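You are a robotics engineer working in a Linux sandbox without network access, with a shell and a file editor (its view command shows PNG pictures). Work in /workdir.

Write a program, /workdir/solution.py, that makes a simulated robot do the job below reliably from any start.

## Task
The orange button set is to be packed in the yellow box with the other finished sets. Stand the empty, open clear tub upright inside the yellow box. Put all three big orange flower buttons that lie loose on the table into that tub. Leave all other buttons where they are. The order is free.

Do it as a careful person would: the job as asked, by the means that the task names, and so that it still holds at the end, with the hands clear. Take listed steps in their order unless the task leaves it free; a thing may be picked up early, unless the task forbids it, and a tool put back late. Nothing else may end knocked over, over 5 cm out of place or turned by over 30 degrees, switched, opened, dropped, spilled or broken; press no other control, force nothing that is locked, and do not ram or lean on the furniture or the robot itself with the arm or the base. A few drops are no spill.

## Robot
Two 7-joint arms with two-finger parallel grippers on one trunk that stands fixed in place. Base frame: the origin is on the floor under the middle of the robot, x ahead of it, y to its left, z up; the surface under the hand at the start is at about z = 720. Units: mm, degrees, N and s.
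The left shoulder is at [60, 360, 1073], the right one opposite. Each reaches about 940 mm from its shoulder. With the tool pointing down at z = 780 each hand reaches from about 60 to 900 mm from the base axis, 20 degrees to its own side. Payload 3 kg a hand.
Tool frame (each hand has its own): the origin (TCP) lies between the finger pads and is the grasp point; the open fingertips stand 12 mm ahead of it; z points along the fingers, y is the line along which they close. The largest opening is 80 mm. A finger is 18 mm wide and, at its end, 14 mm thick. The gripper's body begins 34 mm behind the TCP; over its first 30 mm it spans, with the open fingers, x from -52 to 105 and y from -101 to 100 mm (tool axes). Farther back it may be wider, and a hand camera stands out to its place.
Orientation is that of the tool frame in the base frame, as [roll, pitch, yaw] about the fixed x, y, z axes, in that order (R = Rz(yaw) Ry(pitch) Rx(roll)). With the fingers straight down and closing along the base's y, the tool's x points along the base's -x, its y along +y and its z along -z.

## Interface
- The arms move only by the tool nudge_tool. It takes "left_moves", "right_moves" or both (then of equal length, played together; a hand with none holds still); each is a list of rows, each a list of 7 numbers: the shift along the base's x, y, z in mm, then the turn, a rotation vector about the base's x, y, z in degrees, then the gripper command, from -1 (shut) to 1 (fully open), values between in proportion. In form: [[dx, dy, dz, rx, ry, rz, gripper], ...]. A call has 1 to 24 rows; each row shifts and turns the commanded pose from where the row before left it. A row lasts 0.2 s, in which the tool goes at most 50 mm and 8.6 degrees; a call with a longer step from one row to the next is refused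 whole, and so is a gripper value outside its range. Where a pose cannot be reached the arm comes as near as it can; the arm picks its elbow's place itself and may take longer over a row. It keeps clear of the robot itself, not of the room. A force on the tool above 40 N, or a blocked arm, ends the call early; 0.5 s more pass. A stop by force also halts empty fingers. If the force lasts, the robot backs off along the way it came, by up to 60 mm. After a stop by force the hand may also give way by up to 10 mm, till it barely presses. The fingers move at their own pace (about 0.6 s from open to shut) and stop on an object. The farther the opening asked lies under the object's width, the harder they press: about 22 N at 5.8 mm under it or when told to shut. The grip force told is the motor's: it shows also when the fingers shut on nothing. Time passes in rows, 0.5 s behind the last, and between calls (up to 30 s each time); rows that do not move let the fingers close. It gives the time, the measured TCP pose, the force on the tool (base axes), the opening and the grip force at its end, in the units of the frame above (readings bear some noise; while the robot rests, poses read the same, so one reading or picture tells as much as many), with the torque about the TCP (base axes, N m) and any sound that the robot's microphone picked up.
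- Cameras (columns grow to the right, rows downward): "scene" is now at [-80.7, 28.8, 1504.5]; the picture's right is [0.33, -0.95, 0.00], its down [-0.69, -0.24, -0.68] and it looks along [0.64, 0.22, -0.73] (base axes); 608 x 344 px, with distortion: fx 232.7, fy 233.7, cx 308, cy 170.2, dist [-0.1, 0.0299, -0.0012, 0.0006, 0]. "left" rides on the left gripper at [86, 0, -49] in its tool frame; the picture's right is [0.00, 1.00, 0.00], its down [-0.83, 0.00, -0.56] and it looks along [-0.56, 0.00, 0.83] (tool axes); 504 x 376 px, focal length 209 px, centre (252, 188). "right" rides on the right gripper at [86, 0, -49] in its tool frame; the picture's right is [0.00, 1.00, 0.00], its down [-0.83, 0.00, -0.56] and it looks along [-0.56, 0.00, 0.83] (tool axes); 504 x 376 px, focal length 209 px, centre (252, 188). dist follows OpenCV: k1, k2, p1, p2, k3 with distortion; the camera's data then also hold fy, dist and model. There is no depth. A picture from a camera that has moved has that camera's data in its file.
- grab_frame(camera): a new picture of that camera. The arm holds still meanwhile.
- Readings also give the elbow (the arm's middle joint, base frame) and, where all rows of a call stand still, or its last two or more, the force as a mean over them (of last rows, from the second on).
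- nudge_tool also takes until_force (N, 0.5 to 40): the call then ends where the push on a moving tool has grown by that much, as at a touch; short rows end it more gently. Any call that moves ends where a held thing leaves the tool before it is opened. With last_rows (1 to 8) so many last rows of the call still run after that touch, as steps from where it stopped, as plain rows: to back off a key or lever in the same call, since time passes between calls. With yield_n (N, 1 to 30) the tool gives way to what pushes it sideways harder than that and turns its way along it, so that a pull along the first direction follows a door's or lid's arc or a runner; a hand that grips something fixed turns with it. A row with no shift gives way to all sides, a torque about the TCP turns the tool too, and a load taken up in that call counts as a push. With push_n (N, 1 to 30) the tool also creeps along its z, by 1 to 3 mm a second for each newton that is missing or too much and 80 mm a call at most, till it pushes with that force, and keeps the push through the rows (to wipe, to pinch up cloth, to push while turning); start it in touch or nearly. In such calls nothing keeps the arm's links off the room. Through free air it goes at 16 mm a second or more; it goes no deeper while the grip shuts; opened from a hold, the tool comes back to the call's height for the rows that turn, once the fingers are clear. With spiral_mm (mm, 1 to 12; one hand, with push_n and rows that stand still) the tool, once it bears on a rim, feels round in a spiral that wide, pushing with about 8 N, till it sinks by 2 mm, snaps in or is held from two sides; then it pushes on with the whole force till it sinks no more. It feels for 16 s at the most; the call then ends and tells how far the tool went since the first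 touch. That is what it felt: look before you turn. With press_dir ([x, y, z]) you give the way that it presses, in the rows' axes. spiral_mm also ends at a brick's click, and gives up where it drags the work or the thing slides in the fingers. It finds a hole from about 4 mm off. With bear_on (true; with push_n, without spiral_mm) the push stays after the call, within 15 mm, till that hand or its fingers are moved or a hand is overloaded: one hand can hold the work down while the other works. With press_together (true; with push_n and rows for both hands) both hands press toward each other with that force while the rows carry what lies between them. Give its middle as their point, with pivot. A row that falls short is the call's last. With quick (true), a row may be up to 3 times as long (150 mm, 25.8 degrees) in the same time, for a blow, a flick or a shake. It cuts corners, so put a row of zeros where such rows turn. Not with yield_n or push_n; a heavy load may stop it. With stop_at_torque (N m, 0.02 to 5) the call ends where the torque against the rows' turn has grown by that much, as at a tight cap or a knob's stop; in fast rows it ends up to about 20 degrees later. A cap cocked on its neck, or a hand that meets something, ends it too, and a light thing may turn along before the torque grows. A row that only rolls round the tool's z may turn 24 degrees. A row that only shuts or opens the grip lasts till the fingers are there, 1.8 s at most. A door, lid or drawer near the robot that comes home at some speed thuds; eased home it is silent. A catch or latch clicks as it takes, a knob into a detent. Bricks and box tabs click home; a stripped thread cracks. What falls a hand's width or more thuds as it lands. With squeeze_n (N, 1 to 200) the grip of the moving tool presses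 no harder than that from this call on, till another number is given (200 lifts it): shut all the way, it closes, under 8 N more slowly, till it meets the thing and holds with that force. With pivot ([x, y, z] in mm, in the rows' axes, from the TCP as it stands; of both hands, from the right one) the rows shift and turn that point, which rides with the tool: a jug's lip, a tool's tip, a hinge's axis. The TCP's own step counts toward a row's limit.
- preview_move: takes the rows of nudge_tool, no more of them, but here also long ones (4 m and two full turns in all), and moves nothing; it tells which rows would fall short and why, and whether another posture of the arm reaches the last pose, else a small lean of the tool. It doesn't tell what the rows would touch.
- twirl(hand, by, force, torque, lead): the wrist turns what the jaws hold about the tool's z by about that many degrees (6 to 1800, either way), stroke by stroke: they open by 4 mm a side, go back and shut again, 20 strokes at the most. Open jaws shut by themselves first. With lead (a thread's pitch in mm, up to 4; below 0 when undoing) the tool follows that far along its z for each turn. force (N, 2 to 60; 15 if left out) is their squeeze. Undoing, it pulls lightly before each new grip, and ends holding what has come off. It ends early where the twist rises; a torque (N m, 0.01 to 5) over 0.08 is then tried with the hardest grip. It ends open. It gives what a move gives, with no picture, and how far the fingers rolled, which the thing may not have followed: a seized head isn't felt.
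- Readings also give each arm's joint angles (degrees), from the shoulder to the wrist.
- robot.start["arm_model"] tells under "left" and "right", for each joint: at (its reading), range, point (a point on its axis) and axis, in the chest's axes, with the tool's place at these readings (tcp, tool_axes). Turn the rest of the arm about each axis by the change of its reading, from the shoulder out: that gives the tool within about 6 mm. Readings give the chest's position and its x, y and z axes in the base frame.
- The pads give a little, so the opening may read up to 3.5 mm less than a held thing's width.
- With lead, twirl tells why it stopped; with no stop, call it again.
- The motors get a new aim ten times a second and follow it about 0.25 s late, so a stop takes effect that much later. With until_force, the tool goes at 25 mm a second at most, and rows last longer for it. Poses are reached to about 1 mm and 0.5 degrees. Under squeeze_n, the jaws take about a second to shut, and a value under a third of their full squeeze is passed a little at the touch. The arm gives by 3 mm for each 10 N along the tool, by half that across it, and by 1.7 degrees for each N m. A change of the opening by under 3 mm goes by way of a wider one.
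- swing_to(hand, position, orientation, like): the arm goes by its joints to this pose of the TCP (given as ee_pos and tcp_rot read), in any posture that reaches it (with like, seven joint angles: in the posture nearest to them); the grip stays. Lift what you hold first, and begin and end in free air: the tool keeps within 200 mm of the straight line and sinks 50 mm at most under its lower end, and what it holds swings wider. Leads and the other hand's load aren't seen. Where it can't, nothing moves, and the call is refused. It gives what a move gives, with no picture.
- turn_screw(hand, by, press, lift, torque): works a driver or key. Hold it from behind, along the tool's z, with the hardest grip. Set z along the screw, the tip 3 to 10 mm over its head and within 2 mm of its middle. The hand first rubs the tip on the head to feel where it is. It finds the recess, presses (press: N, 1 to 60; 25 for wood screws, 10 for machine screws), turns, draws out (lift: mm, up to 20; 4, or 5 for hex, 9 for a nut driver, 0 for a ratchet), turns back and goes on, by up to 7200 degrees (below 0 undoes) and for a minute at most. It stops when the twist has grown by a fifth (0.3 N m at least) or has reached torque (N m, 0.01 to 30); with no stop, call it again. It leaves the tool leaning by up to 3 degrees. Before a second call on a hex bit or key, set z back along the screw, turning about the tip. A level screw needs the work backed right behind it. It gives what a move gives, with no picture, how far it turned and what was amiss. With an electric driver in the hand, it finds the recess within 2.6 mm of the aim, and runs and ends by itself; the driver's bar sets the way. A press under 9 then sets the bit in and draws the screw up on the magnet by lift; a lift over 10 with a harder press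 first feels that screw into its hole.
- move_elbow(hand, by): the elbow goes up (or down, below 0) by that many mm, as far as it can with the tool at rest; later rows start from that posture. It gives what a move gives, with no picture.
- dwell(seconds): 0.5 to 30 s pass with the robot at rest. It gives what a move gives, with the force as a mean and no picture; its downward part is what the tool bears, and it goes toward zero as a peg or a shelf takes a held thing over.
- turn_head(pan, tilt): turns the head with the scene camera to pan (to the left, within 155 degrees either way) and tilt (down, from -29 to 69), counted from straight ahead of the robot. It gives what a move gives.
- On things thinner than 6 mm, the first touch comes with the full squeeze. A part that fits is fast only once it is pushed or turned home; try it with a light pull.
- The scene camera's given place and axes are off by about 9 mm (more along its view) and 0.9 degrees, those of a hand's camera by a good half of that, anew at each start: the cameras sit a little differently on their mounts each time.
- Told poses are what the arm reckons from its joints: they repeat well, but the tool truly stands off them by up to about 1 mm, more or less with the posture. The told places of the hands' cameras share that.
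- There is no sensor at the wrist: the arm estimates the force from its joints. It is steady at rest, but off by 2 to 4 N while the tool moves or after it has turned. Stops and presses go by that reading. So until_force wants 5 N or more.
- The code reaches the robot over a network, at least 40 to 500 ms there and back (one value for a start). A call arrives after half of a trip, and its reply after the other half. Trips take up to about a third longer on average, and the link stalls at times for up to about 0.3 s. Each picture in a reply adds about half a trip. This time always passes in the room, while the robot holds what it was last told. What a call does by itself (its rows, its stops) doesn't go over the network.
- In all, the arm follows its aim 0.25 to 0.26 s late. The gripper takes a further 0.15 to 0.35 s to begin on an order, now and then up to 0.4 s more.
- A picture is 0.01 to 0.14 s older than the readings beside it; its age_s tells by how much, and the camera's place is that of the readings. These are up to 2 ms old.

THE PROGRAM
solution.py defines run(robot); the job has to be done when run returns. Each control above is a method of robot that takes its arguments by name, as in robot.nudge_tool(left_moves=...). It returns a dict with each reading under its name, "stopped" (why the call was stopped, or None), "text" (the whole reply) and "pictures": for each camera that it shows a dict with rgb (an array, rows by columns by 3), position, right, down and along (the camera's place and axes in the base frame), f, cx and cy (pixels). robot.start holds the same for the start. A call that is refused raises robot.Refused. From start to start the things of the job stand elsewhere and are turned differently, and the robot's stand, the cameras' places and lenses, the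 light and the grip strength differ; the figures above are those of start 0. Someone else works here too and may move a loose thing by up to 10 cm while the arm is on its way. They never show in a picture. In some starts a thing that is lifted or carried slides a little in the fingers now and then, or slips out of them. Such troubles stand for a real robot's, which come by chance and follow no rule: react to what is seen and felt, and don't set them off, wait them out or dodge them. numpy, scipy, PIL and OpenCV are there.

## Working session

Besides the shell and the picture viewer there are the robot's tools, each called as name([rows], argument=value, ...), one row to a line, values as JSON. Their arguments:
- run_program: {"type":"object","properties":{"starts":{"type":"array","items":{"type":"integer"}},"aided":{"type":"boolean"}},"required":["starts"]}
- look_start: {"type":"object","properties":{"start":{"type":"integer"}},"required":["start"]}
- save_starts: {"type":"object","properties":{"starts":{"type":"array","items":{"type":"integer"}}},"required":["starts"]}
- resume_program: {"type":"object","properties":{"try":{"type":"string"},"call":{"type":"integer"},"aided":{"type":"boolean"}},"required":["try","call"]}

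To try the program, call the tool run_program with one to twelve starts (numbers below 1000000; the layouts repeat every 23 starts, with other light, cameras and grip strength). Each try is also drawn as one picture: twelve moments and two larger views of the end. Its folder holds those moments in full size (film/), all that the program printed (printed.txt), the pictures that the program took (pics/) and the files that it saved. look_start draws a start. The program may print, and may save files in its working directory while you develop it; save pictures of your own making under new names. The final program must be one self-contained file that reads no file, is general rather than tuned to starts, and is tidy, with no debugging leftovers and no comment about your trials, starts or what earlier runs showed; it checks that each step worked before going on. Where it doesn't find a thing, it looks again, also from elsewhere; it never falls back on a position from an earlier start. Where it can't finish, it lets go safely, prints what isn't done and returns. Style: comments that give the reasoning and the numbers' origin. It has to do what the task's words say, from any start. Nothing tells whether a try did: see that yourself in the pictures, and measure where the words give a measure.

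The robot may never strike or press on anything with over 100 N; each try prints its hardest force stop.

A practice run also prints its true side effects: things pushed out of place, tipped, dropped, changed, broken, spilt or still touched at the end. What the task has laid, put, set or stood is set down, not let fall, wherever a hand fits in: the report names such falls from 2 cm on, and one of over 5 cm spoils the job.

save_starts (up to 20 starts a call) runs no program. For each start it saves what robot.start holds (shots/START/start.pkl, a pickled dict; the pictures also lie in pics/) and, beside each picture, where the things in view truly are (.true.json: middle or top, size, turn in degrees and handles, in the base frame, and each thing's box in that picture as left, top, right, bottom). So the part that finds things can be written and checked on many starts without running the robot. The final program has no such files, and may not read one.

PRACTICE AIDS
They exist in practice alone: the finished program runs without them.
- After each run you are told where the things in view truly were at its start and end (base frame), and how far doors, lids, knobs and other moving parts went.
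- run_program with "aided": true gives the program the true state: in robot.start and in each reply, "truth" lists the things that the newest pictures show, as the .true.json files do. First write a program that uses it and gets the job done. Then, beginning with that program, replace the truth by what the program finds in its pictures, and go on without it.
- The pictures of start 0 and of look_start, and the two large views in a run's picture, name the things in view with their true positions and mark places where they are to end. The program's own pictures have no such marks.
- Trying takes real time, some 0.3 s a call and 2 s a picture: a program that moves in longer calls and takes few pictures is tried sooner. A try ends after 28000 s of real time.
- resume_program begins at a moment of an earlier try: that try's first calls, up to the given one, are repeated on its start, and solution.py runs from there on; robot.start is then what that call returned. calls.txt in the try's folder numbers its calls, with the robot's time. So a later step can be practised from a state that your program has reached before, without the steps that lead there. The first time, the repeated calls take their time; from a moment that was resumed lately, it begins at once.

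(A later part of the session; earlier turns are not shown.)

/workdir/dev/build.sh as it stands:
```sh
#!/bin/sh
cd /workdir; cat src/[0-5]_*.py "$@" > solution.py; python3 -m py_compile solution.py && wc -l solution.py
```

```bash
cd /workdir; cat src/0_head.py src/5_job.py
```

```text
"""Pack the three big orange flower buttons into the clear tub and stand the tub in the yellow box.

The buttons go in first, while the tub stands on the table: the box is 82 mm deep and too narrow
for the hand, and the fingers reach only 46 mm beyond the hand's body. Everything is found with the
hand cameras and looked at again just before it is touched, since things may be moved meanwhile.
After any trouble the hands are freed, the table is surveyed anew and the work goes on from there.
Lengths are in mm and angles in degrees, in the base frame unless said otherwise.
"""
import functools
import itertools
from collections import namedtuple

import cv2
import numpy as np
from scipy.optimize import least_squares
from scipy.spatial.transform import Rotation

# The robot, from its data sheet.
STRAIGHT_DOWN = np.diag([-1.0, 1.0, -1.0])
CAMERA_PLACE = np.array([86.0, 0.0, -49.0])
CAMERA_AXES = np.array([[0.0, 1.0, 0.0], [-0.828, 0.0, -0.561], [-0.561, 0.0, 0.828]]).T
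CAMERA_SLANT = 34.0                                        # between the camera's view and the fingers
MOUNT_SPREAD = np.array([4.0, 4.0, 8.0, 0.7, 0.7, 0.7])    # how far a hand camera may sit off
SHOULDER = np.array([60.0, 360.0, 1073.0])
FINGERTIP = 12.0                                           # ahead of the TCP
FULLY_OPEN = 80.0
# The wrist lies about 230 behind the TCP. It gets 790 from the shoulder, and the elbow is folded
# shut once it is within 300 of the shoulder's upright; the last joint turns 164 either way. The
# limits here keep a reserve for small corrections.
WRIST_BEHIND, MOST_STRETCH, LEAST_RADIUS, MOST_TWIST = 230.0, 780.0, 335.0, 145.0

# The workplace.
TABLE = 720.0
WORK_LOW, WORK_HIGH = np.array([120.0, -640.0]), np.array([900.0, 400.0])   # what the arms can reach
BUTTONS = 3
BUTTON_Z = TABLE + 2.0        # what a camera sees of a button 3 thick
BUTTON_AREA = 215.0           # a big flower from above, 18 to 19 over its petals
ORANGE_HUE = (0.15, 0.65)     # (green - blue) / (red - blue): pink is below 0, the box's yellow near 0.8
LOOSE_CROWD = 0.2
PILE = TABLE + 17.0           # the bags of finished sets in the box, with a tub's weight on them

# Rings are length, width, corner radius and height over the foot. The clear tubs show their rims,
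# the empty one also the ring it stands on, as faint grey lines; the box's rim is the border of its
# yellow. `faintest` is the least edge that counts, as a share of white per pixel.
Shape = namedtuple("Shape", "rings yellow faintest")
TUB = Shape([(110.0, 80.0, 15.0, 40.0), (88.0, 58.0, 9.5, 1.0)], False, 0.005)
STOCK = Shape([(146.0, 94.0, 15.0, 48.0)], False, 0.005)      # the tub of mixed buttons
BOX = Shape([(222.0, 134.0, 25.0, 81.0)], True, 0.016)
# Places on the tub's floor (along, across): over a button's width apart, with room for the fingers.
SLOTS = np.array([[-8.0, -15.0, 0.0], [-8.0, 15.0, 0.0], [9.0, 0.0, 0.0]])
CLEAR_MATCH = 0.65            # a whole outline scores 0.7 to 0.95, two or three chance lines up to 0.6
PAIR_MATCH = 0.58             # in two views from different places, chance lines seldom agree
FAINT_MATCH = 0.45            # enough to confirm a known pose, where chance scores about 0.3




# ---------------------------------------------------------------- the job

# Survey poses: hand, camera's place, heading, pitch. The first set covers the work area from above
# with overlap; the second is for what the first has missed, and looks from other sides.
SURVEY = [("left", (370, 130, 1120), 0, 24), ("left", (570, 140, 1060), 0, 15),
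          ("right", (370, -240, 1120), 0, 24), ("right", (570, -270, 1060), 0, 15)]
SECOND_SURVEY = [("right", (330, -400, 1020), 60, 20), ("right", (520, -130, 1020), 50, 15),
                 ("right", (640, -400, 1040), -20, 10), ("left", (330, 200, 1020), -70, 20),
                 ("left", (470, 0, 1020), -10, 10), ("left", (640, 280, 1040), -70, 10)]

BUTTON_OPENING = 36.0     # 9 to spare on either side, yet narrow enough to pass between neighbours
WALL_OPENING = 26.0       # 12 to spare on either side of the tub's wall
WALL_INSET, WALL_SLANT = 3.0, 9.0    # the wall stands this far inside the rim's edge, and leans outward
# Centred, the tub would rock on the pile's ridge; 13 towards the high side it straddles the ridge
# and still keeps 7 from the box's wall.
PILE_SHIFT = 13.0
MOST_TROUBLES = 14        # four things to carry, each with a few tries
UPRIGHT = 8.0             # as level as a tub can be relied on to stand on bags of buttons

Pick = namedtuple("Pick", "cost hand pose")


def tub_grip(wall, flip, depth, lean):
    """The tool's frame in the tub's, pinching the middle of a wall in line with its slant.

    Held so, the tub hangs level. wall is the heading that the wall faces, flip (1 or -1) the way
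    round of the hand, depth how far the TCP is under the rim, and lean a turn in the wall's plane.
    """
    length, width, _, height = TUB.rings[0]
    out, up = unit(wall), np.array([0.0, 0.0, 1.0])
    sin, cos = np.sin(np.radians(WALL_SLANT)), np.cos(np.radians(WALL_SLANT))
    y, z = flip * (cos * out - sin * up), -sin * out - cos * up
    place = ((width if wall % 180 else length) / 2 - WALL_INSET) * out + height * up + depth * z
    axes = np.array([np.cross(y, z), y, z]).T
    return frame(place, axes @ Rotation.from_euler("y", lean, degrees=True).as_matrix())


def backed_off(pose, distance):
    return np.r_[carried(tool_frame(pose), [0, 0, -distance]), pose[3:]]


def has_moved(before, after, by):
    return np.linalg.norm(after[:2] - before[:2]) > by or abs(fold(after[3] - before[3], 180)) > by


class Job:
    def __init__(self, robot):
        self.hands = {side: Hand(robot, side) for side in ("left", "right")}
        self.box = self.stock = self.tub = None
        self.mismatch = np.inf  # how far the calibrated cameras disagree on a button's place
        self.views = []         # the latest survey
        self.thorough = False   # whether the survey looks from more sides
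        self.loose = []         # places of the big orange buttons on the table
        self.packed = 0         # buttons last counted in the tub
        self.slot = SLOTS[0]    # where in the tub the next one goes
        self.misses = []        # poses of the grasps that failed
        self.grip = None        # the tool's frame in the tub's, while a hand holds the tub
        self.uphill = None      # level direction to the high side of the pile in the box
        self.set_down = False   # whether the tub was last set down in the box, rather than dropped
        self.placings = self.shifts = 0

    # ------------------------------------------------------------ moving about

    def solids(self, tub=True):
        things = [(self.box, BOX), (self.stock, STOCK), (self.tub if tub and self.grip is None else None, TUB)]
        return [thing for thing in things if thing[0] is not None]

    def missed(self, pose):
        """How often a grasp like this one has failed."""
        return sum(np.linalg.norm(miss[:2] - pose[:2]) < 15 and abs(fold(miss[3] - pose[3], 180)) < 30
                   for miss in self.misses)

    def in_box(self, pose):
        return outside_by(pose, self.box, BOX) < -25 and pose[2] < PILE + 35

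    def at_box(self, pose):
        """Whether a tub at pose is in the box or on its rim; beside it, its middle is 30 away."""
        return outside_by(pose, self.box, BOX) < 20

    def go(self, hand, goal):
        """Travel with one hand, after sending the other to its rest."""
        for other in self.hands.values():
            if other is not hand and not other.resting():
                other.retire(self.solids())
        hand.travel(goal, self.solids())

    def look_from(self, hand, pose):
        """A picture from there. Wide open, empty fingers hide least."""
        if hand.load is None:
            hand.opening = FULLY_OPEN
        self.go(hand, pose)
        return hand.look()

    def hands_for(self, place):
        """The hands, best first. They work at ease 400 to 560 from the shoulder; a change costs time."""
        return sorted(self.hands.values(), key=lambda hand: max(
            0, 3 * (hand.radius(place) - 560), 400 - hand.radius(place)) + 100 * hand.resting())

    # ------------------------------------------------------------ finding things

    def take_views(self, poses):
        return [self.look_from(self.hands[side], self.hands[side].camera_pose(np.array(place, float), yaw, pitch))
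                for side, place, yaw, pitch in poses]

    def calibrate_cameras(self):
        """Add two close views per hand of one loose button, 80 degrees apart, and fit the mounts.

        The close views tell a camera's shift from its turn, which the survey alone cannot.
        """
        for hand in self.hands.values():
            hand.mount[:] = 0.0
        marks = [place for view in self.views for spot, place in view.placed_spots()
                 if spot.crowd < LOOSE_CROWD / 2 and 10 < spot.size < 20
                 and np.linalg.norm(place - view.told_place) < 520]
        views = list(self.views)
        for hand in (self.hands["right"], self.hands["left"]):
            tried = []
            for mark in sorted(marks, key=lambda place: abs(hand.radius(place) - 500)):
                if len(tried) == 3 or any(np.linalg.norm(mark - other) < 25 for other in tried):
                    continue
                tried.append(mark)
                pair = [self.look_from(hand, hand.view_pose(mark, 210, hand.bearing(mark) + turn, pitch))
                        for turn, pitch in ((-40, 0), (40, 30))]
                views += pair
                if all(any(np.linalg.norm(place - mark) < 30 for _, place in view.placed_spots()) for view in pair):
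                    break
        self.mismatch = calibrate(views, {side: hand.mount for side, hand in self.hands.items()})
        # Half of the 9 that the fingers have to spare round a button.
        if self.mismatch > 4.5:
            raise Trouble("the cameras could not be brought to agree")

    def loose_in(self, view):
        """Big orange buttons in the view that lie on the table, not in a tub or the box."""
        return [place for spot, place in view.placed_spots()
                if spot.orange and 12 < spot.size < 21 and spot.crowd < 0.55
                and not any(view.behind(place, *solid) for solid in self.solids(tub=False))
                and (self.tub is None or outside_by(place, self.tub, TUB, ring=1) > 0)]

    def table_fits(self, views, low, high):
        """Matches of the tub standing on the table between low and high, best first."""
        return [fit for fit in search(TUB, views, TABLE, low, high)
                if all(outside_by(fit.pose, *solid) > 20 for solid in self.solids(tub=False))]

    def box_fits(self, views):
        """Matches of the tub, which may lean there, on the pile or, after a slip, on the box's rim."""
        levels = ((PILE, 70), (rim_height(self.box, BOX), 130))
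        fits = [refine(TUB, views, fit.pose, range(6), (3.0, 1.5, 1.0)) for z, reach in levels
                for fit in search(TUB, views, z, self.box[:2] - reach, self.box[:2] + reach, count=3)]
        return [fit for fit in fits if outside_by(fit.pose, self.box, BOX) < 20]

    def see_tub(self, views, place):
        """Take the tub's pose from close views, if they show it within 130 of the pose `place`."""
        fits = self.table_fits(views, place[:2] - 130, place[:2] + 130)
        if self.at_box(place):
            fits += self.box_fits(views)
        if not fits:
            return False
        pose, score = max(fits, key=lambda fit: fit.score)
        known = self.tub is not None and not has_moved(self.tub, pose, 4)
        if score < (FAINT_MATCH if known else PAIR_MATCH if len(views) > 1 else CLEAR_MATCH):
            return False
        # The tub looks the same both ways round; keep to the way that slots and grips were chosen for.
        if abs(fold(pose[3] - place[3])) > 90:
            pose = np.r_[pose[:3], pose[3] + 180, -pose[4:]]
        self.tub = pose
        return True

    def see_box(self, views):
        fit = search(BOX, views, TABLE, self.box[:2] - 130, self.box[:2] + 130, count=2)[0]
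        if fit.score > CLEAR_MATCH:
            self.box = fit.pose
        return fit.score > CLEAR_MATCH

    def box_is_there(self, view):
        """Whether a view past the held tub, which hides too much for measuring, fits the box's pose.

        About half of the rim shows as a yellow border; chance matches reach 0.4.
        """
        here = refine(BOX, [view], self.box)
        best = search(BOX, [view], TABLE, self.box[:2] - 130, self.box[:2] + 130, count=2)[0]
        return not has_moved(self.box, here.pose, 8) and here.score > max(0.4, best.score - 0.1)

    def tub_views(self, place):
        """Views from above. Only two tell a leaning tub's lean, or a tub from the floor's tiles."""
        if self.at_box(place):
            hand, yaw = self.hands["left"], fold(self.box[3], 180) - 90
            targets = [self.box[:3] + 15 * unit(yaw) + shift * unit(yaw + 90) for shift in (-45, 45)]
            return [self.look_from(hand, hand.view_pose(target, 245, yaw, 25)) for target in targets]
        stances = [(0, 20)] + [(35, 5)] * (self.tub is None)
        # A thorough search tries the other hand first, whose camera may be the sharper one.
        for hand in self.hands_for(place)[::-1 if self.tub is None and self.thorough else 1]:
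            poses = [hand.view_pose(place, 210 + turn, hand.bearing(place) + turn, pitch) for turn, pitch in stances]
            if all(hand.suits(pose) for pose in poses):
                return [self.look_from(hand, pose) for pose in poses]
        return []

    def inspect_tub(self, place):
        """Look into the tub, for its pose and its buttons. Returns whether it is at or near place."""
        for _ in range(3):
            views = self.tub_views(place)
            if views and self.at_box(place):
                self.see_box(views)
            if not views or not self.see_tub(views, place):
                return False
            if np.linalg.norm(self.tub[:2] - place[:2]) < 40 or self.at_box(self.tub):
                break
            # At the picture's edge half an outline is easily matched by chance, so it counts as a hint only.
            place, self.tub = self.tub, None
        else:
            return False
        self.packed, self.slot = count_buttons(views, self.tub, self.packed), free_slot(views[0], self.tub)
        if self.in_box(self.tub) and abs(self.tub[5]) > UPRIGHT:
            # A tub that leans to one side shows better than the colours where the pile is high.
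            self.uphill = -thing_axes(self.tub)[:, 2]
        return True

    def survey(self):
        """Find the box, the two tubs and the loose buttons anew."""
        self.views = self.take_views(SURVEY + SECOND_SURVEY * self.thorough)
        if self.mismatch > 2.0:
            self.calibrate_cameras()
        box = search(BOX, self.views, TABLE, WORK_LOW, WORK_HIGH, count=3)[0]
< truncated lines 280-373 >
... hand, pose):
        """Aim anew from right above the button, feel for the table, and grip it."""
        for _ in range(4):
            hand.opening = BUTTON_OPENING
            self.go(hand, raised(pose, 60))
            view = hand.look()
            seen = min(self.loose_in(view), key=lambda place: np.linalg.norm(place - button), default=None)
            if seen is None or np.linalg.norm(seen - button) > 130:
                raise Trouble("a button is no longer where it was seen")
            shift, button = seen - button, seen
            if np.linalg.norm(shift) < 6:
                break
            plan = self.plan_pick(button, [view], [hand])
            if plan is None:
                raise Trouble("a button was moved out of this hand's way")
            pose = plan.pose
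        else:
            raise Trouble("a button could not be aimed at")
        pose[:2] += shift[:2]
        self.loose = [place for place in self.loose if np.linalg.norm(place - button) > 12]
        # The button is 3 thick, so the tips have to be at the table itself, yet free to slide on it.
        # A touch 2.4 too high is a finger on another button, unless it comes again from another side.
        allowed = 2.4 + 3 * any(np.linalg.norm(miss[:2] - pose[:2]) < 15 for miss in self.misses)
        self.misses.append(pose)
        hand.move(raised(pose, 25))
        # The arm gives by 3 before a touch is told; aiming twice as deep makes sure that it is.
        hand.feel_to(raised(pose, -6), 11)
        if hand.pose[2] - pose[2] > allowed:
            raise Trouble("the fingers met something above the table")
        hand.move(raised(hand.pose, 0.7))
        hand.grip(0.0, squeeze_n=15.0)
        # A big flower is 18 to 19 across, and the pads give by up to 3.5.
        if not 14.5 < hand.width < 22:
            hand.grip(BUTTON_OPENING)
            raise Trouble("the fingers did not get hold of a button")
        self.misses.pop()
        hand.load = block((-9, 9), (-9, 9), (FINGERTIP, FINGERTIP))

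    def put_button(self, hand):
        """Carry the button low to the tub, aim anew from above its rim, and set it on the floor."""
        def aim():
            pose = self.release_pose(hand, slack=8.0)[0]
            if pose is None:
                raise Trouble("the tub is out of this hand's reach")
            return pose

        for _ in range(4):
            pose, before = aim(), self.tub
            above = raised(pose, max(0.0, rim_height(self.tub, TUB) + 7 + FINGERTIP - pose[2]))
            hand.move(raised(hand.pose, max(0.0, TABLE + 47 + FINGERTIP - hand.pose[2])))
            self.go(hand, above)
            view = hand.look()
            if not self.see_tub([view], before):
                view = self.look_from(hand, hand.view_pose(before, 240, hand.pose[3], 15))
                if not self.see_tub([view], before):
                    raise Trouble("the tub is no longer where it was seen")
            elif not has_moved(before, self.tub, 6):
                break
        else:
            raise Trouble("the tub could not be aimed at")
        pose = aim()
        hand.move(raised(pose, hand.pose[2] - pose[2]))
        if hand.feel_to(pose, 4) > 10:
            raise Trouble("the fingers met something above the tub's floor")
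        hand.grip(26.0)
        hand.move(raised(hand.pose, 60), stride=20.0)

    def pack_button(self):
        plans = [self.plan_pick(button, self.views, self.hands.values()) for button in self.loose]
        if None in plans and self.shifts < 2 and not self.set_down:
            # The tub may be what is in the way, or stand where the hand that gets the button can't go.
            return self.shift_tub()
        self.loose = [button for button, plan in zip(self.loose, plans) if plan is not None]
        if not self.loose:
            return None
        plans = [plan for plan in plans if plan is not None]
        easiest = min(range(len(plans)), key=lambda k: plans[k].cost)
        button, plan = self.loose.pop(easiest), plans[easiest]
        before = self.packed
        self.pick_button(button, plan.hand, plan.pose)
        self.put_button(plan.hand)
        if not self.inspect_tub(self.tub) or self.packed <= before:
            raise Trouble("the button is not to be seen in the tub")

    # ------------------------------------------------------------ the tub

    def plan_carry(self, hand, goals):
        """The grip and the goal (of those given) for carrying the tub with this hand, or None.

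        The deepest pinch that keeps the hand off the box is best, as it outlasts a slide. A short
        wall leaves the fingers more room in the box, so a long one is for an awkward tub only.
        """
        def fits(pose):
            matrix, solids = tool_frame(pose), self.solids(tub=False)
            return (hand.suits(pose) and clearance(carried(matrix, BODY), solids) > 1
                    and not meets_wall(carried(matrix, fingers(WALL_OPENING)), solids))

        options = []
        for wall, flip, depth, lean in itertools.product((0, 90, 180, 270), (1, -1), range(8, -5, -2), (0, 8, -8)):
            grip = tub_grip(wall, flip, depth, lean)
            start = hand.pose_of(thing_frame(self.tub) @ grip)
            for goal in goals if fits(start) else []:
                finish = hand.pose_of(thing_frame(goal) @ grip)
                if fits(finish):
                    cost = (3 * (wall % 180) - 40 * depth + 15 * abs(lean) + 4 * tilt_of(goal)
                            + 300 * self.missed(start) + 0.3 * abs(start[3] - finish[3])
                            + sum(0.3 * abs(hand.twist(pose)) + 0.25 * hand.stretch(pose) for pose in (start, finish)))
                    options.append((cost, grip, goal))
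        return min(options, key=lambda option: option[0])[1:] if options else None

    def pick_tub(self, hand, grip):
        """Aim anew from just above the wall and pinch it. Returns False if the tub's pose calls for a new plan."""
        before, pose = self.tub, hand.pose_of(thing_frame(self.tub) @ grip)
        hand.opening = WALL_OPENING
        self.go(hand, backed_off(pose, 58))
        if not self.see_tub([hand.look()], before) or has_moved(before, self.tub, 25):
            # Should the tub be there after all, the next plan comes at it from another side.
            self.misses.append(pose)
            if not self.inspect_tub(self.tub):
                raise Trouble("the tub is no longer where it was seen")
            return False
        # One view tells height and lean less well than the two before it, but place and heading better.
        self.tub = np.r_[self.tub[:2], before[2], self.tub[3], before[4:]]
        if has_moved(before, self.tub, 6):
            return False
        pose = hand.pose_of(thing_frame(self.tub) @ grip)
        self.misses.append(pose)
        hand.move(backed_off(pose, 32))
        if hand.feel_to(pose, 3) > 4:
            raise Trouble("the fingers met something above the tub's wall")
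        hand.grip(0.0, squeeze_n=200.0)
        if not 1.0 < hand.width < 8.0:
            hand.grip(WALL_OPENING)
            raise Trouble("the fingers did not get hold of the tub's wall")
        self.misses.pop()
        self.grip, self.set_down = grip, False
        # The tub sags by up to 4 and may slide, so it is reckoned to hang 9 lower than it should.
        hand.load = carried(np.linalg.inv(grip), outline(TUB, raised(np.zeros(6), -9))[0][0])
        # 20 clears the bags and buttons on the table, and a slip from there does no harm.
        hand.move(raised(hand.pose, 20), stride=10.0)
        return True

    def held_pose(self, hand):
        matrix = tool_frame(hand.pose) @ np.linalg.inv(self.grip)
        return np.r_[matrix[:3, 3], Rotation.from_matrix(matrix[:3, :3]).as_euler("ZYX", degrees=True)]

    def check_grip(self, hand, view):
        """Correct the grip where the view shows that the tub has slid, by over the fit's noise of 7."""
        expected = self.held_pose(hand)
        fit = refine(TUB, [view], expected, range(6), (5.0, 3.0, 1.5, 1.0))
        if fit.score > CLEAR_MATCH and np.abs(fit.pose - expected).max() > 7:
            self.grip = np.linalg.inv(thing_frame(fit.pose)) @ tool_frame(hand.pose)

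    def setting_pose(self, hand, goal):
        """The hand's pose that sets the tub at goal, and how far its body has to stay above that."""
        pose, extra = hand.pose_of(thing_frame(goal) @ self.grip), 0
        while clearance(carried(tool_frame(raised(pose, extra)), BODY), self.solids(tub=False)) < 1:
            extra += 1
        return raised(pose, extra), extra

    def let_go_of_tub(self, hand, goal):
        """Lower the tub to goal or to a touch, part the fingers a little and draw them off its wall."""
        pose = self.setting_pose(hand, goal)[0]
        hand.move(raised(pose, hand.pose[2] - pose[2]))
        # On the table whatever stops the tub also bears it; in the box it may hang on the wall.
        if hand.feel_to(pose, 8) > 10 and self.in_box(goal):
            hand.move(raised(pose, BOX.rings[0][3]), stride=15.0)
            raise Trouble("the tub met something on its way down")
        hand.grip(14.0)
        self.grip, self.tub = None, goal
        hand.move(backed_off(hand.pose, 33), stride=5.0)
        hand.move(raised(hand.pose, 40))

    def stand_on_table(self, hand, goal):
        self.go(hand, raised(hand.pose_of(thing_frame(goal) @ self.grip), 20))
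        self.check_grip(hand, hand.look())
        self.let_go_of_tub(hand, goal)

    def shift_tub(self):
        """Move the tub to a bare patch that both hands reach."""
        place = self.bare_place()
        goals = [np.r_[place, heading, 0, 0] for heading in range(0, 360, 30)]
        for hand in self.hands_for(self.tub):
            plan = self.plan_carry(hand, goals)
            if plan is not None:
                break
        else:
            raise Trouble("no hand can take hold of the tub")
        if self.pick_tub(hand, plan[0]):
            self.stand_on_table(hand, plan[1])
            self.shifts += 1
            if not self.inspect_tub(self.tub):
                raise Trouble("the tub is not to be seen where it was set down")

    def box_goals(self):
        """Poses for letting go of the tub 3 above the pile, lengthwise in the box, either way round.

        With the held end 3 degrees up, the hand's body clears the box's rim by 8 more.
        """
        across = unit(self.box[3] + 90)
        place = self.box[:2] + PILE_SHIFT * np.sign(across @ self.uphill) * across[:2]
        return [np.r_[place, PILE + 3 + 0.5 * abs(pitch), self.box[3] + turn, pitch, 0]
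                for turn in (0, 180) for pitch in (0, -3, 3)]

    def stand_tub_in_box(self):
        """Carry the tub over the box with the left hand, on whose side it is, aim anew and lower it."""
        hand = self.hands["left"]
        plan = self.plan_carry(hand, self.box_goals())
        if plan is None:
            self.placings += 1
            return self.shift_tub()
        if not self.pick_tub(hand, plan[0]):
            return None
        goal = plan[1]
        # travel keeps the tub low till it comes near the box, and ends above the rim.
        self.go(hand, hand.pose_of(thing_frame(goal) @ self.grip))
        view = hand.look()
        self.check_grip(hand, view)
        if not self.box_is_there(view):
            raise Trouble("the box is no longer where it was seen")
        if self.setting_pose(hand, goal)[1] > 10:
            raise Trouble("the tub has slid too far in the fingers")
        self.let_go_of_tub(hand, goal)
        # Should a button be missing, it is searched for once more, now that the tub hides none of the table.
        self.set_down, self.thorough = True, False
        self.placings += 1
        if not self.inspect_tub(goal):
            raise Trouble("the tub is not to be seen in the box")
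        return None

    # ------------------------------------------------------------ the whole

    def undone(self):
        """What is still to do, in words."""
        parts = []
        if self.packed < BUTTONS:
            parts.append(f"{BUTTONS - self.packed} of the {BUTTONS} orange buttons not seen in the tub")
        if self.tub is None or not self.in_box(self.tub):
            parts.append("tub not in the box")
        elif tilt_of(self.tub) > UPRIGHT:
            parts.append(f"tub leans by {tilt_of(self.tub):.0f} degrees")
        elif not self.set_down:
            parts.append("tub fell into the box")
        return parts

    def free_hands(self):
        """Set whatever is held on a bare patch of the table, and lift the hands clear."""
        for hand in self.hands.values():
            if hand.load is not None and self.grip is not None:
                self.stand_on_table(hand, np.r_[self.bare_place(), self.held_pose(hand)[3], 0, 0])
            elif hand.load is not None:
                pose = np.r_[self.bare_place()[:2], TABLE + FINGERTIP + 1, hand.pose[3], 0, 0]
                self.go(hand, raised(pose, 46))
                hand.feel_to(pose, 4)
                hand.grip(BUTTON_OPENING)
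        self.grip = None
        for hand in self.hands.values():
            # 190 clears even a tub that has slipped onto the box's rim.
            if hand.pose[2] < TABLE + 180:
                hand.move(raised(hand.pose, TABLE + 190 - hand.pose[2]), stride=25.0)

    def work(self):
        troubles, fresh = 0, False
        for _ in range(4 * MOST_TROUBLES):
            try:
                if not fresh:
                    self.free_hands()
                    self.survey()
                    fresh = True
                elif not self.undone():
                    break
                elif self.packed < BUTTONS and self.loose:
                    self.pack_button()
                elif self.packed < BUTTONS and not self.thorough:
                    fresh, self.thorough = False, True
                elif not self.set_down or (tilt_of(self.tub) > UPRIGHT and self.placings < 3):
                    self.stand_tub_in_box()
                else:
                    break
            except Trouble as trouble:
                print("Looking again, as", trouble)
                troubles, self.thorough, fresh = troubles + 1, not fresh, False
                if troubles == MOST_TROUBLES:
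                    break

    def withdraw(self):
        """End with both hands empty and at rest; a second and third go follow a slip or a stop."""
        for _ in range(3):
            try:
                self.free_hands()
                for hand in self.hands.values():
                    hand.retire(self.solids())
                return
            except Trouble as trouble:
                print("Withdrawing again, as", trouble)


def run(robot):
    job = Job(robot)
    job.work()
    job.withdraw()
    print("Not done: " + "; ".join(job.undone()) if job.undone() else "Done.")
```

```bash
cd /workdir; sed -n 218,325p src/5_job.py; dev/build.sh; awk 'length>120' solution.py | wc -l; cp solution.py backup/v041.py; sed -n 55,90p runs/040_start6922/notes.txt
```

```text
    def survey(self):
        """Find the box, the two tubs and the loose buttons anew."""
        self.views = self.take_views(SURVEY + SECOND_SURVEY * self.thorough)
        if self.mismatch > 2.0:
            self.calibrate_cameras()
        box = search(BOX, self.views, TABLE, WORK_LOW, WORK_HIGH, count=3)[0]
        if box.score < CLEAR_MATCH:
            raise Trouble("the yellow box was not found")
        self.box, self.tub = box.pose, None
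        self.stock = find_stock(self.views, self.box)
        if self.uphill is None:
            self.uphill = high_side(self.views, self.box) * unit(self.box[3] + 90)
        # From afar a table's corner can pass for the tub, so each match has to hold from close by.
        # The box is looked into after the clear matches and before the doubtful ones.
        fits = self.table_fits(self.views, WORK_LOW, WORK_HIGH) + [Fit(self.box, CLEAR_MATCH)]
        checked = []
        for pose, _ in sorted(fits, key=lambda fit: -fit.score):
            if all(np.linalg.norm(pose[:2] - other[:2]) > 50 for other in checked):
                checked.append(pose)
                self.tub = None
                if self.inspect_tub(pose):
                    break
        else:
            self.tub = None
            raise Trouble("the clear tub was not found standing")
        self.loose = []
        sightings = [(np.linalg.norm(place - view.told_place), place)
                     for view in self.views for place in self.loose_in(view)]
        for _, place in sorted(sightings, key=lambda sighting: sighting[0]):
            if all(np.linalg.norm(place - other) > 12 for other in self.loose):
                self.loose.append(place)

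    def bare_place(self):
        """The barest patch of the table that both hands reach, away from where the tub was.

        Shadows make a patch only a little odd, while a button on it, a hundredth of its area, is
        fully so and weighs far more. The hand needs 110 between the tub's middle and a button, and
        170 between it and the box.
        """
        def untidiness(place):
            odd = clutter(self.views, place, 70)[1]
            cramped = sum(max(0.0, 110 - np.linalg.norm(button - place)) / 20 for button in self.loose)
            crowded = any(outside_by(place, *solid) < 170 for solid in self.solids(tub=False))
            same = self.tub is not None and outside_by(place, self.tub, TUB) < 30
            return odd.mean() + 150 * np.mean(odd == 1) + cramped + crowded + same

        places = plane_grid((290, -200), (560, 130), 25.0, TABLE).reshape(-1, 3)
        return min((place for place in places if all(380 < hand.radius(place) < 660 for hand in self.hands.values())),
                   key=untidiness)

    # ------------------------------------------------------------ buttons

    def release_pose(self, hand, slack=0.0):
        """Where the hand lets go of a button in the tub, and how far that is above the floor.

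        The fingers part along the tub's length, and their tips stay a button's thickness above the
        floor (2 thick) so as not to press on those already there. Only the box can keep them higher.
        """
        place = carried(thing_frame(self.tub), self.slot + [0, 0, 2 + 3.5 + FINGERTIP])
        options = []
        for turn in (-90, 90):
            pose = hand.pose_of(tool_frame([*place, self.tub[3] + turn, 0, 0]))
            for extra in range(0, 45, 2):
                if clearance(carried(tool_frame(raised(pose, extra)), BODY), self.solids()) > 2:
                    if hand.suits(raised(pose, extra), slack):
                        options.append((raised(pose, extra), extra))
                    break
        return min(options, key=lambda o: 20 * o[1] + abs(hand.twist(o[0])), default=(None, None))

    def plan_pick(self, button, views, hands):
        """The hand and pose to pick the button with, or None.

        Of the poses that keep the hand off the tubs and the box, the best has the barest table under
        its fingers, leans least and leaves the least turning on the way to the tub.
        """
        grid, odd = clutter(views, button, 45)
        odd[np.linalg.norm(grid - button, axis=2) < 13] = 0
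        options = []
        for hand in hands:
            release, extra = self.release_pose(hand)
            if release is None or (extra > 10 and not self.in_box(self.tub)):
                continue
            for lean, yaw in itertools.product((0, 4, -4, 8, -8, 14, -14, -20), range(0, 360, 10)):
                # Leaning, the fingertips are lowest at one edge, which then has to meet the button.
                matrix = tool_frame([0, 0, 0, yaw, lean, 0])
                low = carried(matrix, [-9.0 * np.sign(lean), 0, FINGERTIP])[2]
                aim = carried(matrix, [np.clip(-0.5 * lean, -5, 5), 0, FINGERTIP])
                matrix[:3, 3] = [*(button - aim)[:2], TABLE - low]
                pose, tips = hand.pose_of(matrix), carried(matrix, fingers(BUTTON_OPENING))
                if (not hand.suits(pose) or clearance(carried(matrix, BODY), self.solids()) < 4
                        or any(outside_by(tips, *solid).min() < 3 for solid in self.solids())):
                    continue
                under = (np.abs((grid - pose[:3]) @ unit(yaw)) < 12) & (np.abs((grid - button) @ unit(yaw + 90)) < 35)
                cost = (6000 * np.mean(odd[under] ** 2) + 8 * abs(lean) + 300 * self.missed(pose) + 40 * hand.resting()
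                        + 0.3 * abs(pose[3] - release[3]) + 0.3 * abs(hand.twist(pose))
                        + 0.2 * (hand.stretch(pose) + hand.stretch(release)))
                options.append(Pick(cost, hand, pose))
        return min(options, key=lambda option: option.cost, default=None)

    def pick_button(self, button, hand, pose):
        """Aim anew from right above the button, feel for the table, and grip it."""
        for _ in range(4):
            hand.opening = BUTTON_OPENING
            self.go(hand, raised(pose, 60))
            view = hand.look()
            seen = min(self.loose_in(view), key=lambda place: np.linalg.norm(place - button), default=None)
            if seen is None or np.linalg.norm(seen - button) > 130:
1328 solution.py
0
  68.8       right [ 418.3 -208.2  855.    22.8   19.6   -0.2] w 79.7 q [  6   7  17 145  -3  48   2] [-6.9 -3.  -3.6]  
  68.8   look 12 inspect_tub right
  68.8 < see_tub True [ 378.  -223.1  720.    64.9    0.     0. ] tilt 0.0 [0.87, 0.87, 0.87]
  68.8 < inspect_tub True packed 1 [-8. 15.  0.]
  68.8 < plan_pick None
  68.8 < plan_pick (274, 'left', array([389.3, 169.5, 732. , -70. ,   0. ,   0. ]))
  68.8 > shift_tub
  68.8 > bare_place
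  68.8 < bare_place [315. -75. 720.]
  68.8 < plan_carry (array([50.7,  0. , 32.1]), array([315., -75., 720.,   0.,   0.,   0.]))
  68.8 > pick_tub
  76.0       right [ 403.2 -169.   808.6  155.     0.3   -8.8] w 25.8 q [   0   12   27  151  -26   27 -104] [ 1.9 -2.2  1.9]  
  76.0   look 13 pick_tub right
  76.0 < see_tub True [ 378.6 -224.1  720.    61.8    0.     0. ] tilt 0.0 [0.83, 0.83, 0.83]
  77.5       right [ 405.  -175.2  783.9  151.9    0.    -9. ] w 25.8 q [  1  17  23 150 -31  24 -98] [-0.8 -1.1  2.1]  
  80.0       right [ 401.9 -178.5  751.6  151.5   -0.1   -9. ] w 25.8 q [  5  23  18 148 -38  21 -93] [ 2.2 -0.9 -0.5]  
  81.5       right [ 402.  -178.5  752.   151.6   -0.1   -9.2] w 2.6 q [  5  23  18 148 -38  21 -93] [ 2.1 -0.6  0.3]  
  82.5       right [ 402.  -178.8  772.   151.5    0.    -9. ] w 2.6 q [  2  19  21 150 -34  23 -96] [ 0.6 -1.5 -2. ]  
  85.0       right [365.9 -75.2 771.9  90.5  -0.1  -9. ] w 2.6 q [ 14  22  24 146  -9  20 -45] [-1.5 -1.5 -2.1]  
  85.0   look 14 stand_on_table right
  85.0 < check_grip [50.7  0.  32.1]
  85.0 > let_go_of_tub
  86.2       right [365.9 -74.8 771.7  89.5  -0.1  -9. ] w 2.6 q [ 15  22  23 146  -9  20 -44] [-0.3 -2.1 -3.2]  
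  89.0       right [366.  -74.6 752.8  90.   -0.2  -9.2] w 2.6 q [ 16  26  21 145 -11  18 -43] [-1.   0.   1.4]  
  90.3       right [366.  -74.6 752.8  90.    0.3  -9.2] w 13.6 q [ 17  26  21 145 -11  19 -43] [-0.9  0.3  0.6]  
  92.5       right [371.4 -74.5 785.7  90.    0.3  -9.1] w 13.6 q [ 13  20  25 146  -8  23 -45] [-0.2  0.7 -0.2]  
  93.4       right [371.1 -75.5 824.9  90.    0.2  -9. ] w 13.6 q [ 10  13  30 147  -2  29 -49] [-0.9  0.2  0.8]  
  93.4 > inspect_tub
  96.1       right [342.8 -42.4 855.2  48.6  19.7  -0. ] w 79.7 q [ 23  13  24 138  -7  51   5] [-3.1  0.3 -0.8]  
  96.1   look 15 inspect_tub right
  96.1 < see_tub True [313.5 -74.  720.   -0.1   0.    0. ] tilt 0.0 [0.89, 0.89, 0.89]
  96.1 < inspect_tub True packed 1 [-8. 15.  0.]
  96.1 < plan_pick (256, 'right', array([ 705.3, -206.2,  732. ,   30. ,    0. ,    0. ]))
  96.1 < plan_pick (217, 'right', array([389.3, 169.5, 732. ,  90. ,   0. ,   0. ]))
  96.1 > pick_button
 100.1       right [390.1 168.8 791.8  89.8   0.4  -0.2] w 35.5 q [ 33  41  25 108 -28  37 -14] [-1.8  0.4  0. ]  
```

```bash
cd /workdir; cat src/4_hand.py src/2_calib.py
```

```text
# ---------------------------------------------------------------- arms

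class Trouble(Exception):
    """A step did not work out."""


# The gripper's body in the tool frame: its face and sides over the 30 mm that the data sheet
# gives, and a ring 8 mm wider for what lies behind, up to the height of the box's rim.
BODY = np.vstack([block((-52, 105), (-101, 101), (-34, -34))]
                 + [block((x, x), (-101 - w, 101 + w), (z, z)) for z, w in ((-50, 0), (-64, 0), (-85, 8))
                    for x in (-52 - w, 105 + w)]
                 + [block((-52 - w, 105 + w), (y, y), (z, z)) for z, w in ((-50, 0), (-64, 0), (-85, 8))
                    for y in (-101 - w, 101 + w)])


def fingers(opening):
    """The fingers in the tool frame: 18 wide, 14 thick at their ends and spreading behind them."""
    half = opening / 2 + 14
    return np.vstack([block((-9, 9), (-half, half), (FINGERTIP, FINGERTIP)),
                      block((-9, 9), (-half - 12, half + 12), (-20, -20))])


def rim_height(pose, shape):
    length, width, _, height = shape.rings[0]
    return pose[2] + height + np.abs(np.sin(np.radians(pose[4:]))) @ [length / 2, width / 2]


def clearance(points, solids):
    """The least room between points and the table or the solids, given as (pose, shape)."""
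    return min([points[:, 2].min() - TABLE]
               + [np.maximum(outside_by(points, *solid), points[:, 2] - rim_height(*solid)).min()
                  for solid in solids])


def meets_wall(points, solids):
    """Whether any point is at a solid's wall, which stands from its rim to 9 inside it, or within 2."""
    return any(((np.abs(outside_by(points, *solid) + 4.5) < 6.5) & (points[:, 2] < rim_height(*solid) + 2)).any()
               for solid in solids)


class Hand:
    """One arm with its gripper and camera. Poses are those of tool_frame."""

    def __init__(self, robot, side):
        self.robot, self.side = robot, side
        self.sign = 1 if side == "left" else -1
        self.shoulder = SHOULDER * [1, self.sign, 1]
        # High and far to its own side, a resting hand leaves the whole table to the other.
        self.rest = np.array([460.0, 480.0 * self.sign, 1000.0, 0.0, 0.0, 0.0])
        self.mount = np.zeros(6)
        self.opening = FULLY_OPEN
        self.load = None    # points of the held thing, in the tool frame
        self._read(robot.start)

    def _read(self, reply):
        axes = Rotation.from_euler("xyz", reply[self.side + "_tcp_rot"], degrees=True).as_matrix()
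        self.pose = self.pose_of(frame(reply[self.side + "_ee_pos"], axes))
        self.width, self.joints = reply[self.side + "_gripper_width"], reply[self.side + "_joint angles"]

    def _order(self, control, **arguments):
        """Call a control that moves this arm. Returns why it stopped, or an empty string."""
        try:
            reply = control(**arguments)
        except self.robot.Refused as refusal:
            raise Trouble(f"a move of the {self.side} hand was refused: {refusal}") from refusal
        self._read(reply)
        return reply["stopped"] or ""

    def resting(self):
        return np.linalg.norm(self.pose[:3] - self.rest[:3]) < 20

    def radius(self, place):
        return np.linalg.norm(place[:2] - self.shoulder[:2])

    def bearing(self, place):
        return np.degrees(np.arctan2(place[1] - self.shoulder[1], place[0] - self.shoulder[0]))

    def twist(self, pose):
        """The last joint's angle from the middle of its range, which lies 45 inward of the bearing."""
        return pose[3] - self.bearing(pose) + 45 * self.sign

    def stretch(self, pose):
        return np.linalg.norm(carried(tool_frame(pose), [0, 0, -WRIST_BEHIND]) - self.shoulder)

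    def suits(self, pose, slack=0.0):
        """Whether the arm reaches the pose; slack spends some of the limits' reserve."""
        wrist = carried(tool_frame(pose), [0, 0, -WRIST_BEHIND])
        return max(abs(self.twist(pose)) - MOST_TWIST, self.stretch(pose) - MOST_STRETCH,
                   LEAST_RADIUS - self.radius(wrist)) < slack

    def pose_of(self, matrix):
        """The pose of a tool frame, with its heading wound so that the last joint can follow."""
        yaw, pitch, roll = Rotation.from_matrix(STRAIGHT_DOWN @ matrix[:3, :3]).as_euler("ZYX", degrees=True)
        pose = np.array([*matrix[:3, 3], -yaw, pitch, roll])
        pose[3] += fold(self.twist(pose)) - self.twist(pose)
        return pose

    def camera_pose(self, place, yaw, pitch):
        matrix = tool_frame([0, 0, 0, yaw, pitch, 0])
        matrix[:3, 3] = place - carried(matrix, CAMERA_PLACE)
        return self.pose_of(matrix)

    def view_pose(self, target, height, yaw, pitch):
        """A pose that has target in the picture's upper middle, clear of the fingers.

        Less pitch draws the arm in, so it is given up where the arm would not reach; too near the
        shoulder, the camera moves out a little.
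        """
        for pitch in np.arange(pitch, -21, -5.0):
            behind = height * np.tan(np.radians(CAMERA_SLANT - pitch - 8))
            pose = self.camera_pose([*target[:2], TABLE + height] - behind * unit(yaw), yaw, pitch)
            if self.stretch(pose) < MOST_STRETCH - 15:
                break
        wrist = carried(tool_frame(pose), [0, 0, -WRIST_BEHIND])
        pose[:3] += max(0.0, LEAST_RADIUS + 10 - self.radius(wrist)) * unit(self.bearing(wrist))
        return pose

    def _rows(self, path, stride):
        """Rows from the measured pose through the path, with the pose that each should end at."""
        poses = [self.pose]
        for goal in path:
            change = goal - poses[-1]
            count = max(1, np.linalg.norm(change[:3]) / stride, np.abs(change[3:]).sum() / 8.5)
            poses.extend(np.linspace(poses[-1], goal, int(np.ceil(count)) + 1)[1:])
        rows = []
        for a, b in zip(poses, poses[1:]):
            rotation = Rotation.from_matrix(tool_frame(b)[:3, :3] @ tool_frame(a)[:3, :3].T)
            row = [*(b - a)[:3], *rotation.as_rotvec(degrees=True), 2 * self.opening / FULLY_OPEN - 1]
            rows.append([float(value) for value in row])
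        return rows, poses[1:]

    def move(self, *path, stride=49.0, **options):
        """Go through the poses in straight lines. Returns whether a touch (until_force) ended it."""
        rows, poses = self._rows(path, stride)
        for first in range(0, len(rows), 24):
            stopped = self._order(self.robot.nudge_tool, **{self.side + "_moves": rows[first:first + 24]}, **options)
            # The thinnest load, the tub's wall, holds the fingers 2 apart.
            if self.load is not None and (self.width < 1.0 or "left the tool" in stopped):
                self.load = None
                raise Trouble(f"the {self.side} hand lost what it held")
            if "left the tool" in stopped:
                # The robot may tell of a loss one call after the fingers showed it.
                return self.move(*poses[first:], stride=stride, **options)
            if stopped and "until_force" in options:
                return True
            if stopped or np.linalg.norm(self.pose[:3] - poses[first:first + 24][-1][:3]) > 6:
                raise Trouble(f"the {self.side} hand did not get there: {stopped or 'out of reach'}")
        return False

    def _arc(self, goal, stride):
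        """Poses a row apart to goal, on a curve round the shoulder that neither folds nor winds the arm."""
        a, b = (np.r_[self.radius(pose), self.bearing(pose), pose[2:]] for pose in (self.pose, goal))
        length = np.linalg.norm((b - a)[:3] * [1, np.radians(max(a[0], b[0])), 1])
        way = np.linspace(a, b, 2 + int(max(length / stride, np.abs(b - a)[3:].sum() / 8.2)))
        way[:, :2] = [self.shoulder[:2] + radius * unit(bearing)[:2] for radius, bearing in way[:, :2]]
        return way

    def travel(self, goal, solids):
        """Go to goal, or to above it: the way is lifted where the hand or its load nears a solid."""
        way = self._arc(goal, 47.0 if self.load is None else 32.0)
        own = np.vstack([BODY, fingers(self.opening)] + ([] if self.load is None else [self.load]))
        least = way[:, 2].copy()
        for k, pose in enumerate(way):
            points = carried(tool_frame(pose), own)
            for solid in solids:
                # 35 covers what the hand sweeps between two rows.
                near = outside_by(points, *solid) < 35
                if near.any():
                    least[k] = max(least[k], pose[2] + rim_height(*solid) + 7 - points[near, 2].min())
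        # Rise a row early and sink a row late, and don't dip between two solids.
        lifted = np.where(least > way[:, 2], least, 0.0)
        least = np.max([least, np.r_[lifted[1:], 0], np.r_[0, lifted[:-1]]], axis=0)
        way[:, 2] = np.minimum(np.maximum.accumulate(least), np.maximum.accumulate(least[::-1])[::-1])
        way = [*way[int(way[0, 2] < self.pose[2] + 1):], raised(way[-1], max(goal[2], lifted[-1]) - way[-1, 2])]
        self.move(*way)

    def retire(self, solids):
        """Go to the rest, and there swing the arm back into its plain posture if it has left it."""
        try:
            self.travel(self.rest, solids)
        except Trouble:
            # A swing may dip by 50, so it needs free air under the hand.
            if self.pose[2] < TABLE + 100:
                raise
        if not self.resting() or max(abs(self.joints[2]), abs(self.joints[4])) > 40:
            turn = self.sign * self.bearing(self.rest)
            self._order(self.robot.swing_to, hand=self.side, position=self.rest[:3].tolist(),
                        orientation=[180, 0, 180], like=[-turn, -20.0, 0.0, 150.0, 0.0, 50.0, -turn])

    def feel_to(self, goal, slow):
        """Go straight to goal or to a touch, the last `slow` mm at 5 mm/s so that a touch is gentle.

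        The force reading is off by up to 4 N in motion, hence 7 N. Returns how far short it ended.
        """
        length = np.linalg.norm(goal[:3] - self.pose[:3])
        near = goal + (self.pose - goal) * min(1.0, slow / max(length, 1e-6))
        self.move(*np.linspace(near, goal, int(slow) + 1), stride=5.0, until_force=7.0)
        return np.linalg.norm(goal[:3] - self.pose[:3])

    def grip(self, opening, **options):
        """Set the fingers with the arm at rest; the second row lets them settle."""
        self.opening, self.load = opening, None
        row = [0.0] * 6 + [2 * opening / FULLY_OPEN - 1]
        self._order(self.robot.nudge_tool, **{self.side + "_moves": [row, row]}, **options)

    def look(self):
        picture = self.robot.grab_frame(camera=self.side)["pictures"][self.side]
        return View(picture, self.mount, self.width)


def calibrate(views, mounts):
    """Correct the hand cameras' mounts, in place, till all views agree on where the buttons lie.

    Two spots are paired where neither has another partner within a gate, which narrows as the mounts
    improve. Gates and errors count in degrees of view, as a far spot seen aslant may be off by more
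    than the gap to its neighbour. The robust loss drops buttons that were moved meanwhile.
    Returns the mismatch left, in mm, of the hand that agrees less well.
    """
    hands = list(mounts)
    spots = [[s for s in view.spots if s.crowd < LOOSE_CROWD and s.size > 8] for view in views]
    pixels = np.array([s.pixel for row in spots for s in row]).reshape(-1, 2)
    orange = np.array([s.orange for row in spots for s in row])
    owner = np.array([k for k, row in enumerate(spots) for _ in row], int)

    def places(values):
        for hand, value in zip(hands, values.reshape(-1, 6)):
            mounts[hand][:] = value
        return np.vstack([v.on_plane(pixels[owner == k], BUTTON_Z) for k, v in enumerate(views)])

    def residuals(values, a, b):
        found = places(values)
        # A spot's middle is good to about 0.15 degrees, half a pixel.
        errors = (found[a] - found[b])[:, :2] / (0.15 * lever[a, b, None])
        return np.r_[errors.ravel(), values / spread]

    values, spread = np.zeros(6 * len(hands)), np.tile(MOUNT_SPREAD, len(hands))
    rays = places(values) - np.array([view.told_place for view in views])[owner]
    per_degree = np.radians(1) * (rays ** 2).sum(1) / -rays[:, 2]
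    lever = np.hypot(per_degree[:, None], per_degree[None])
    alike, together = orange[:, None] == orange[None], owner[:, None] == owner[None]
    for gate in (3.5, 1.5, 0.7):
        found = places(values)
        apart = np.linalg.norm(found[:, None] - found[None], axis=2)
        near = (apart < gate * lever) & alike & ~together
        alone = near & (near.astype(int) @ together == 1)
        a, b = np.nonzero(np.triu(alone & alone.T))
        if len(a) >= 4:
            values = least_squares(residuals, values, args=(a, b), loss="cauchy", f_scale=2 * gate).x
    found = places(values)
    # No camera sits that far off, so the spots were paired wrongly.
    if len(a) < 4 or np.abs(values / spread).max() > 3.5:
        return np.inf
    apart = np.where(alike & ~together, np.linalg.norm(found[:, None] - found[None], axis=2), np.inf).min(1)
    own = [np.array([view.mount is mounts[hand] for view in views])[owner] for hand in hands]
    return max(float(np.median(apart[mine])) if mine.any() else np.inf for mine in own)
```

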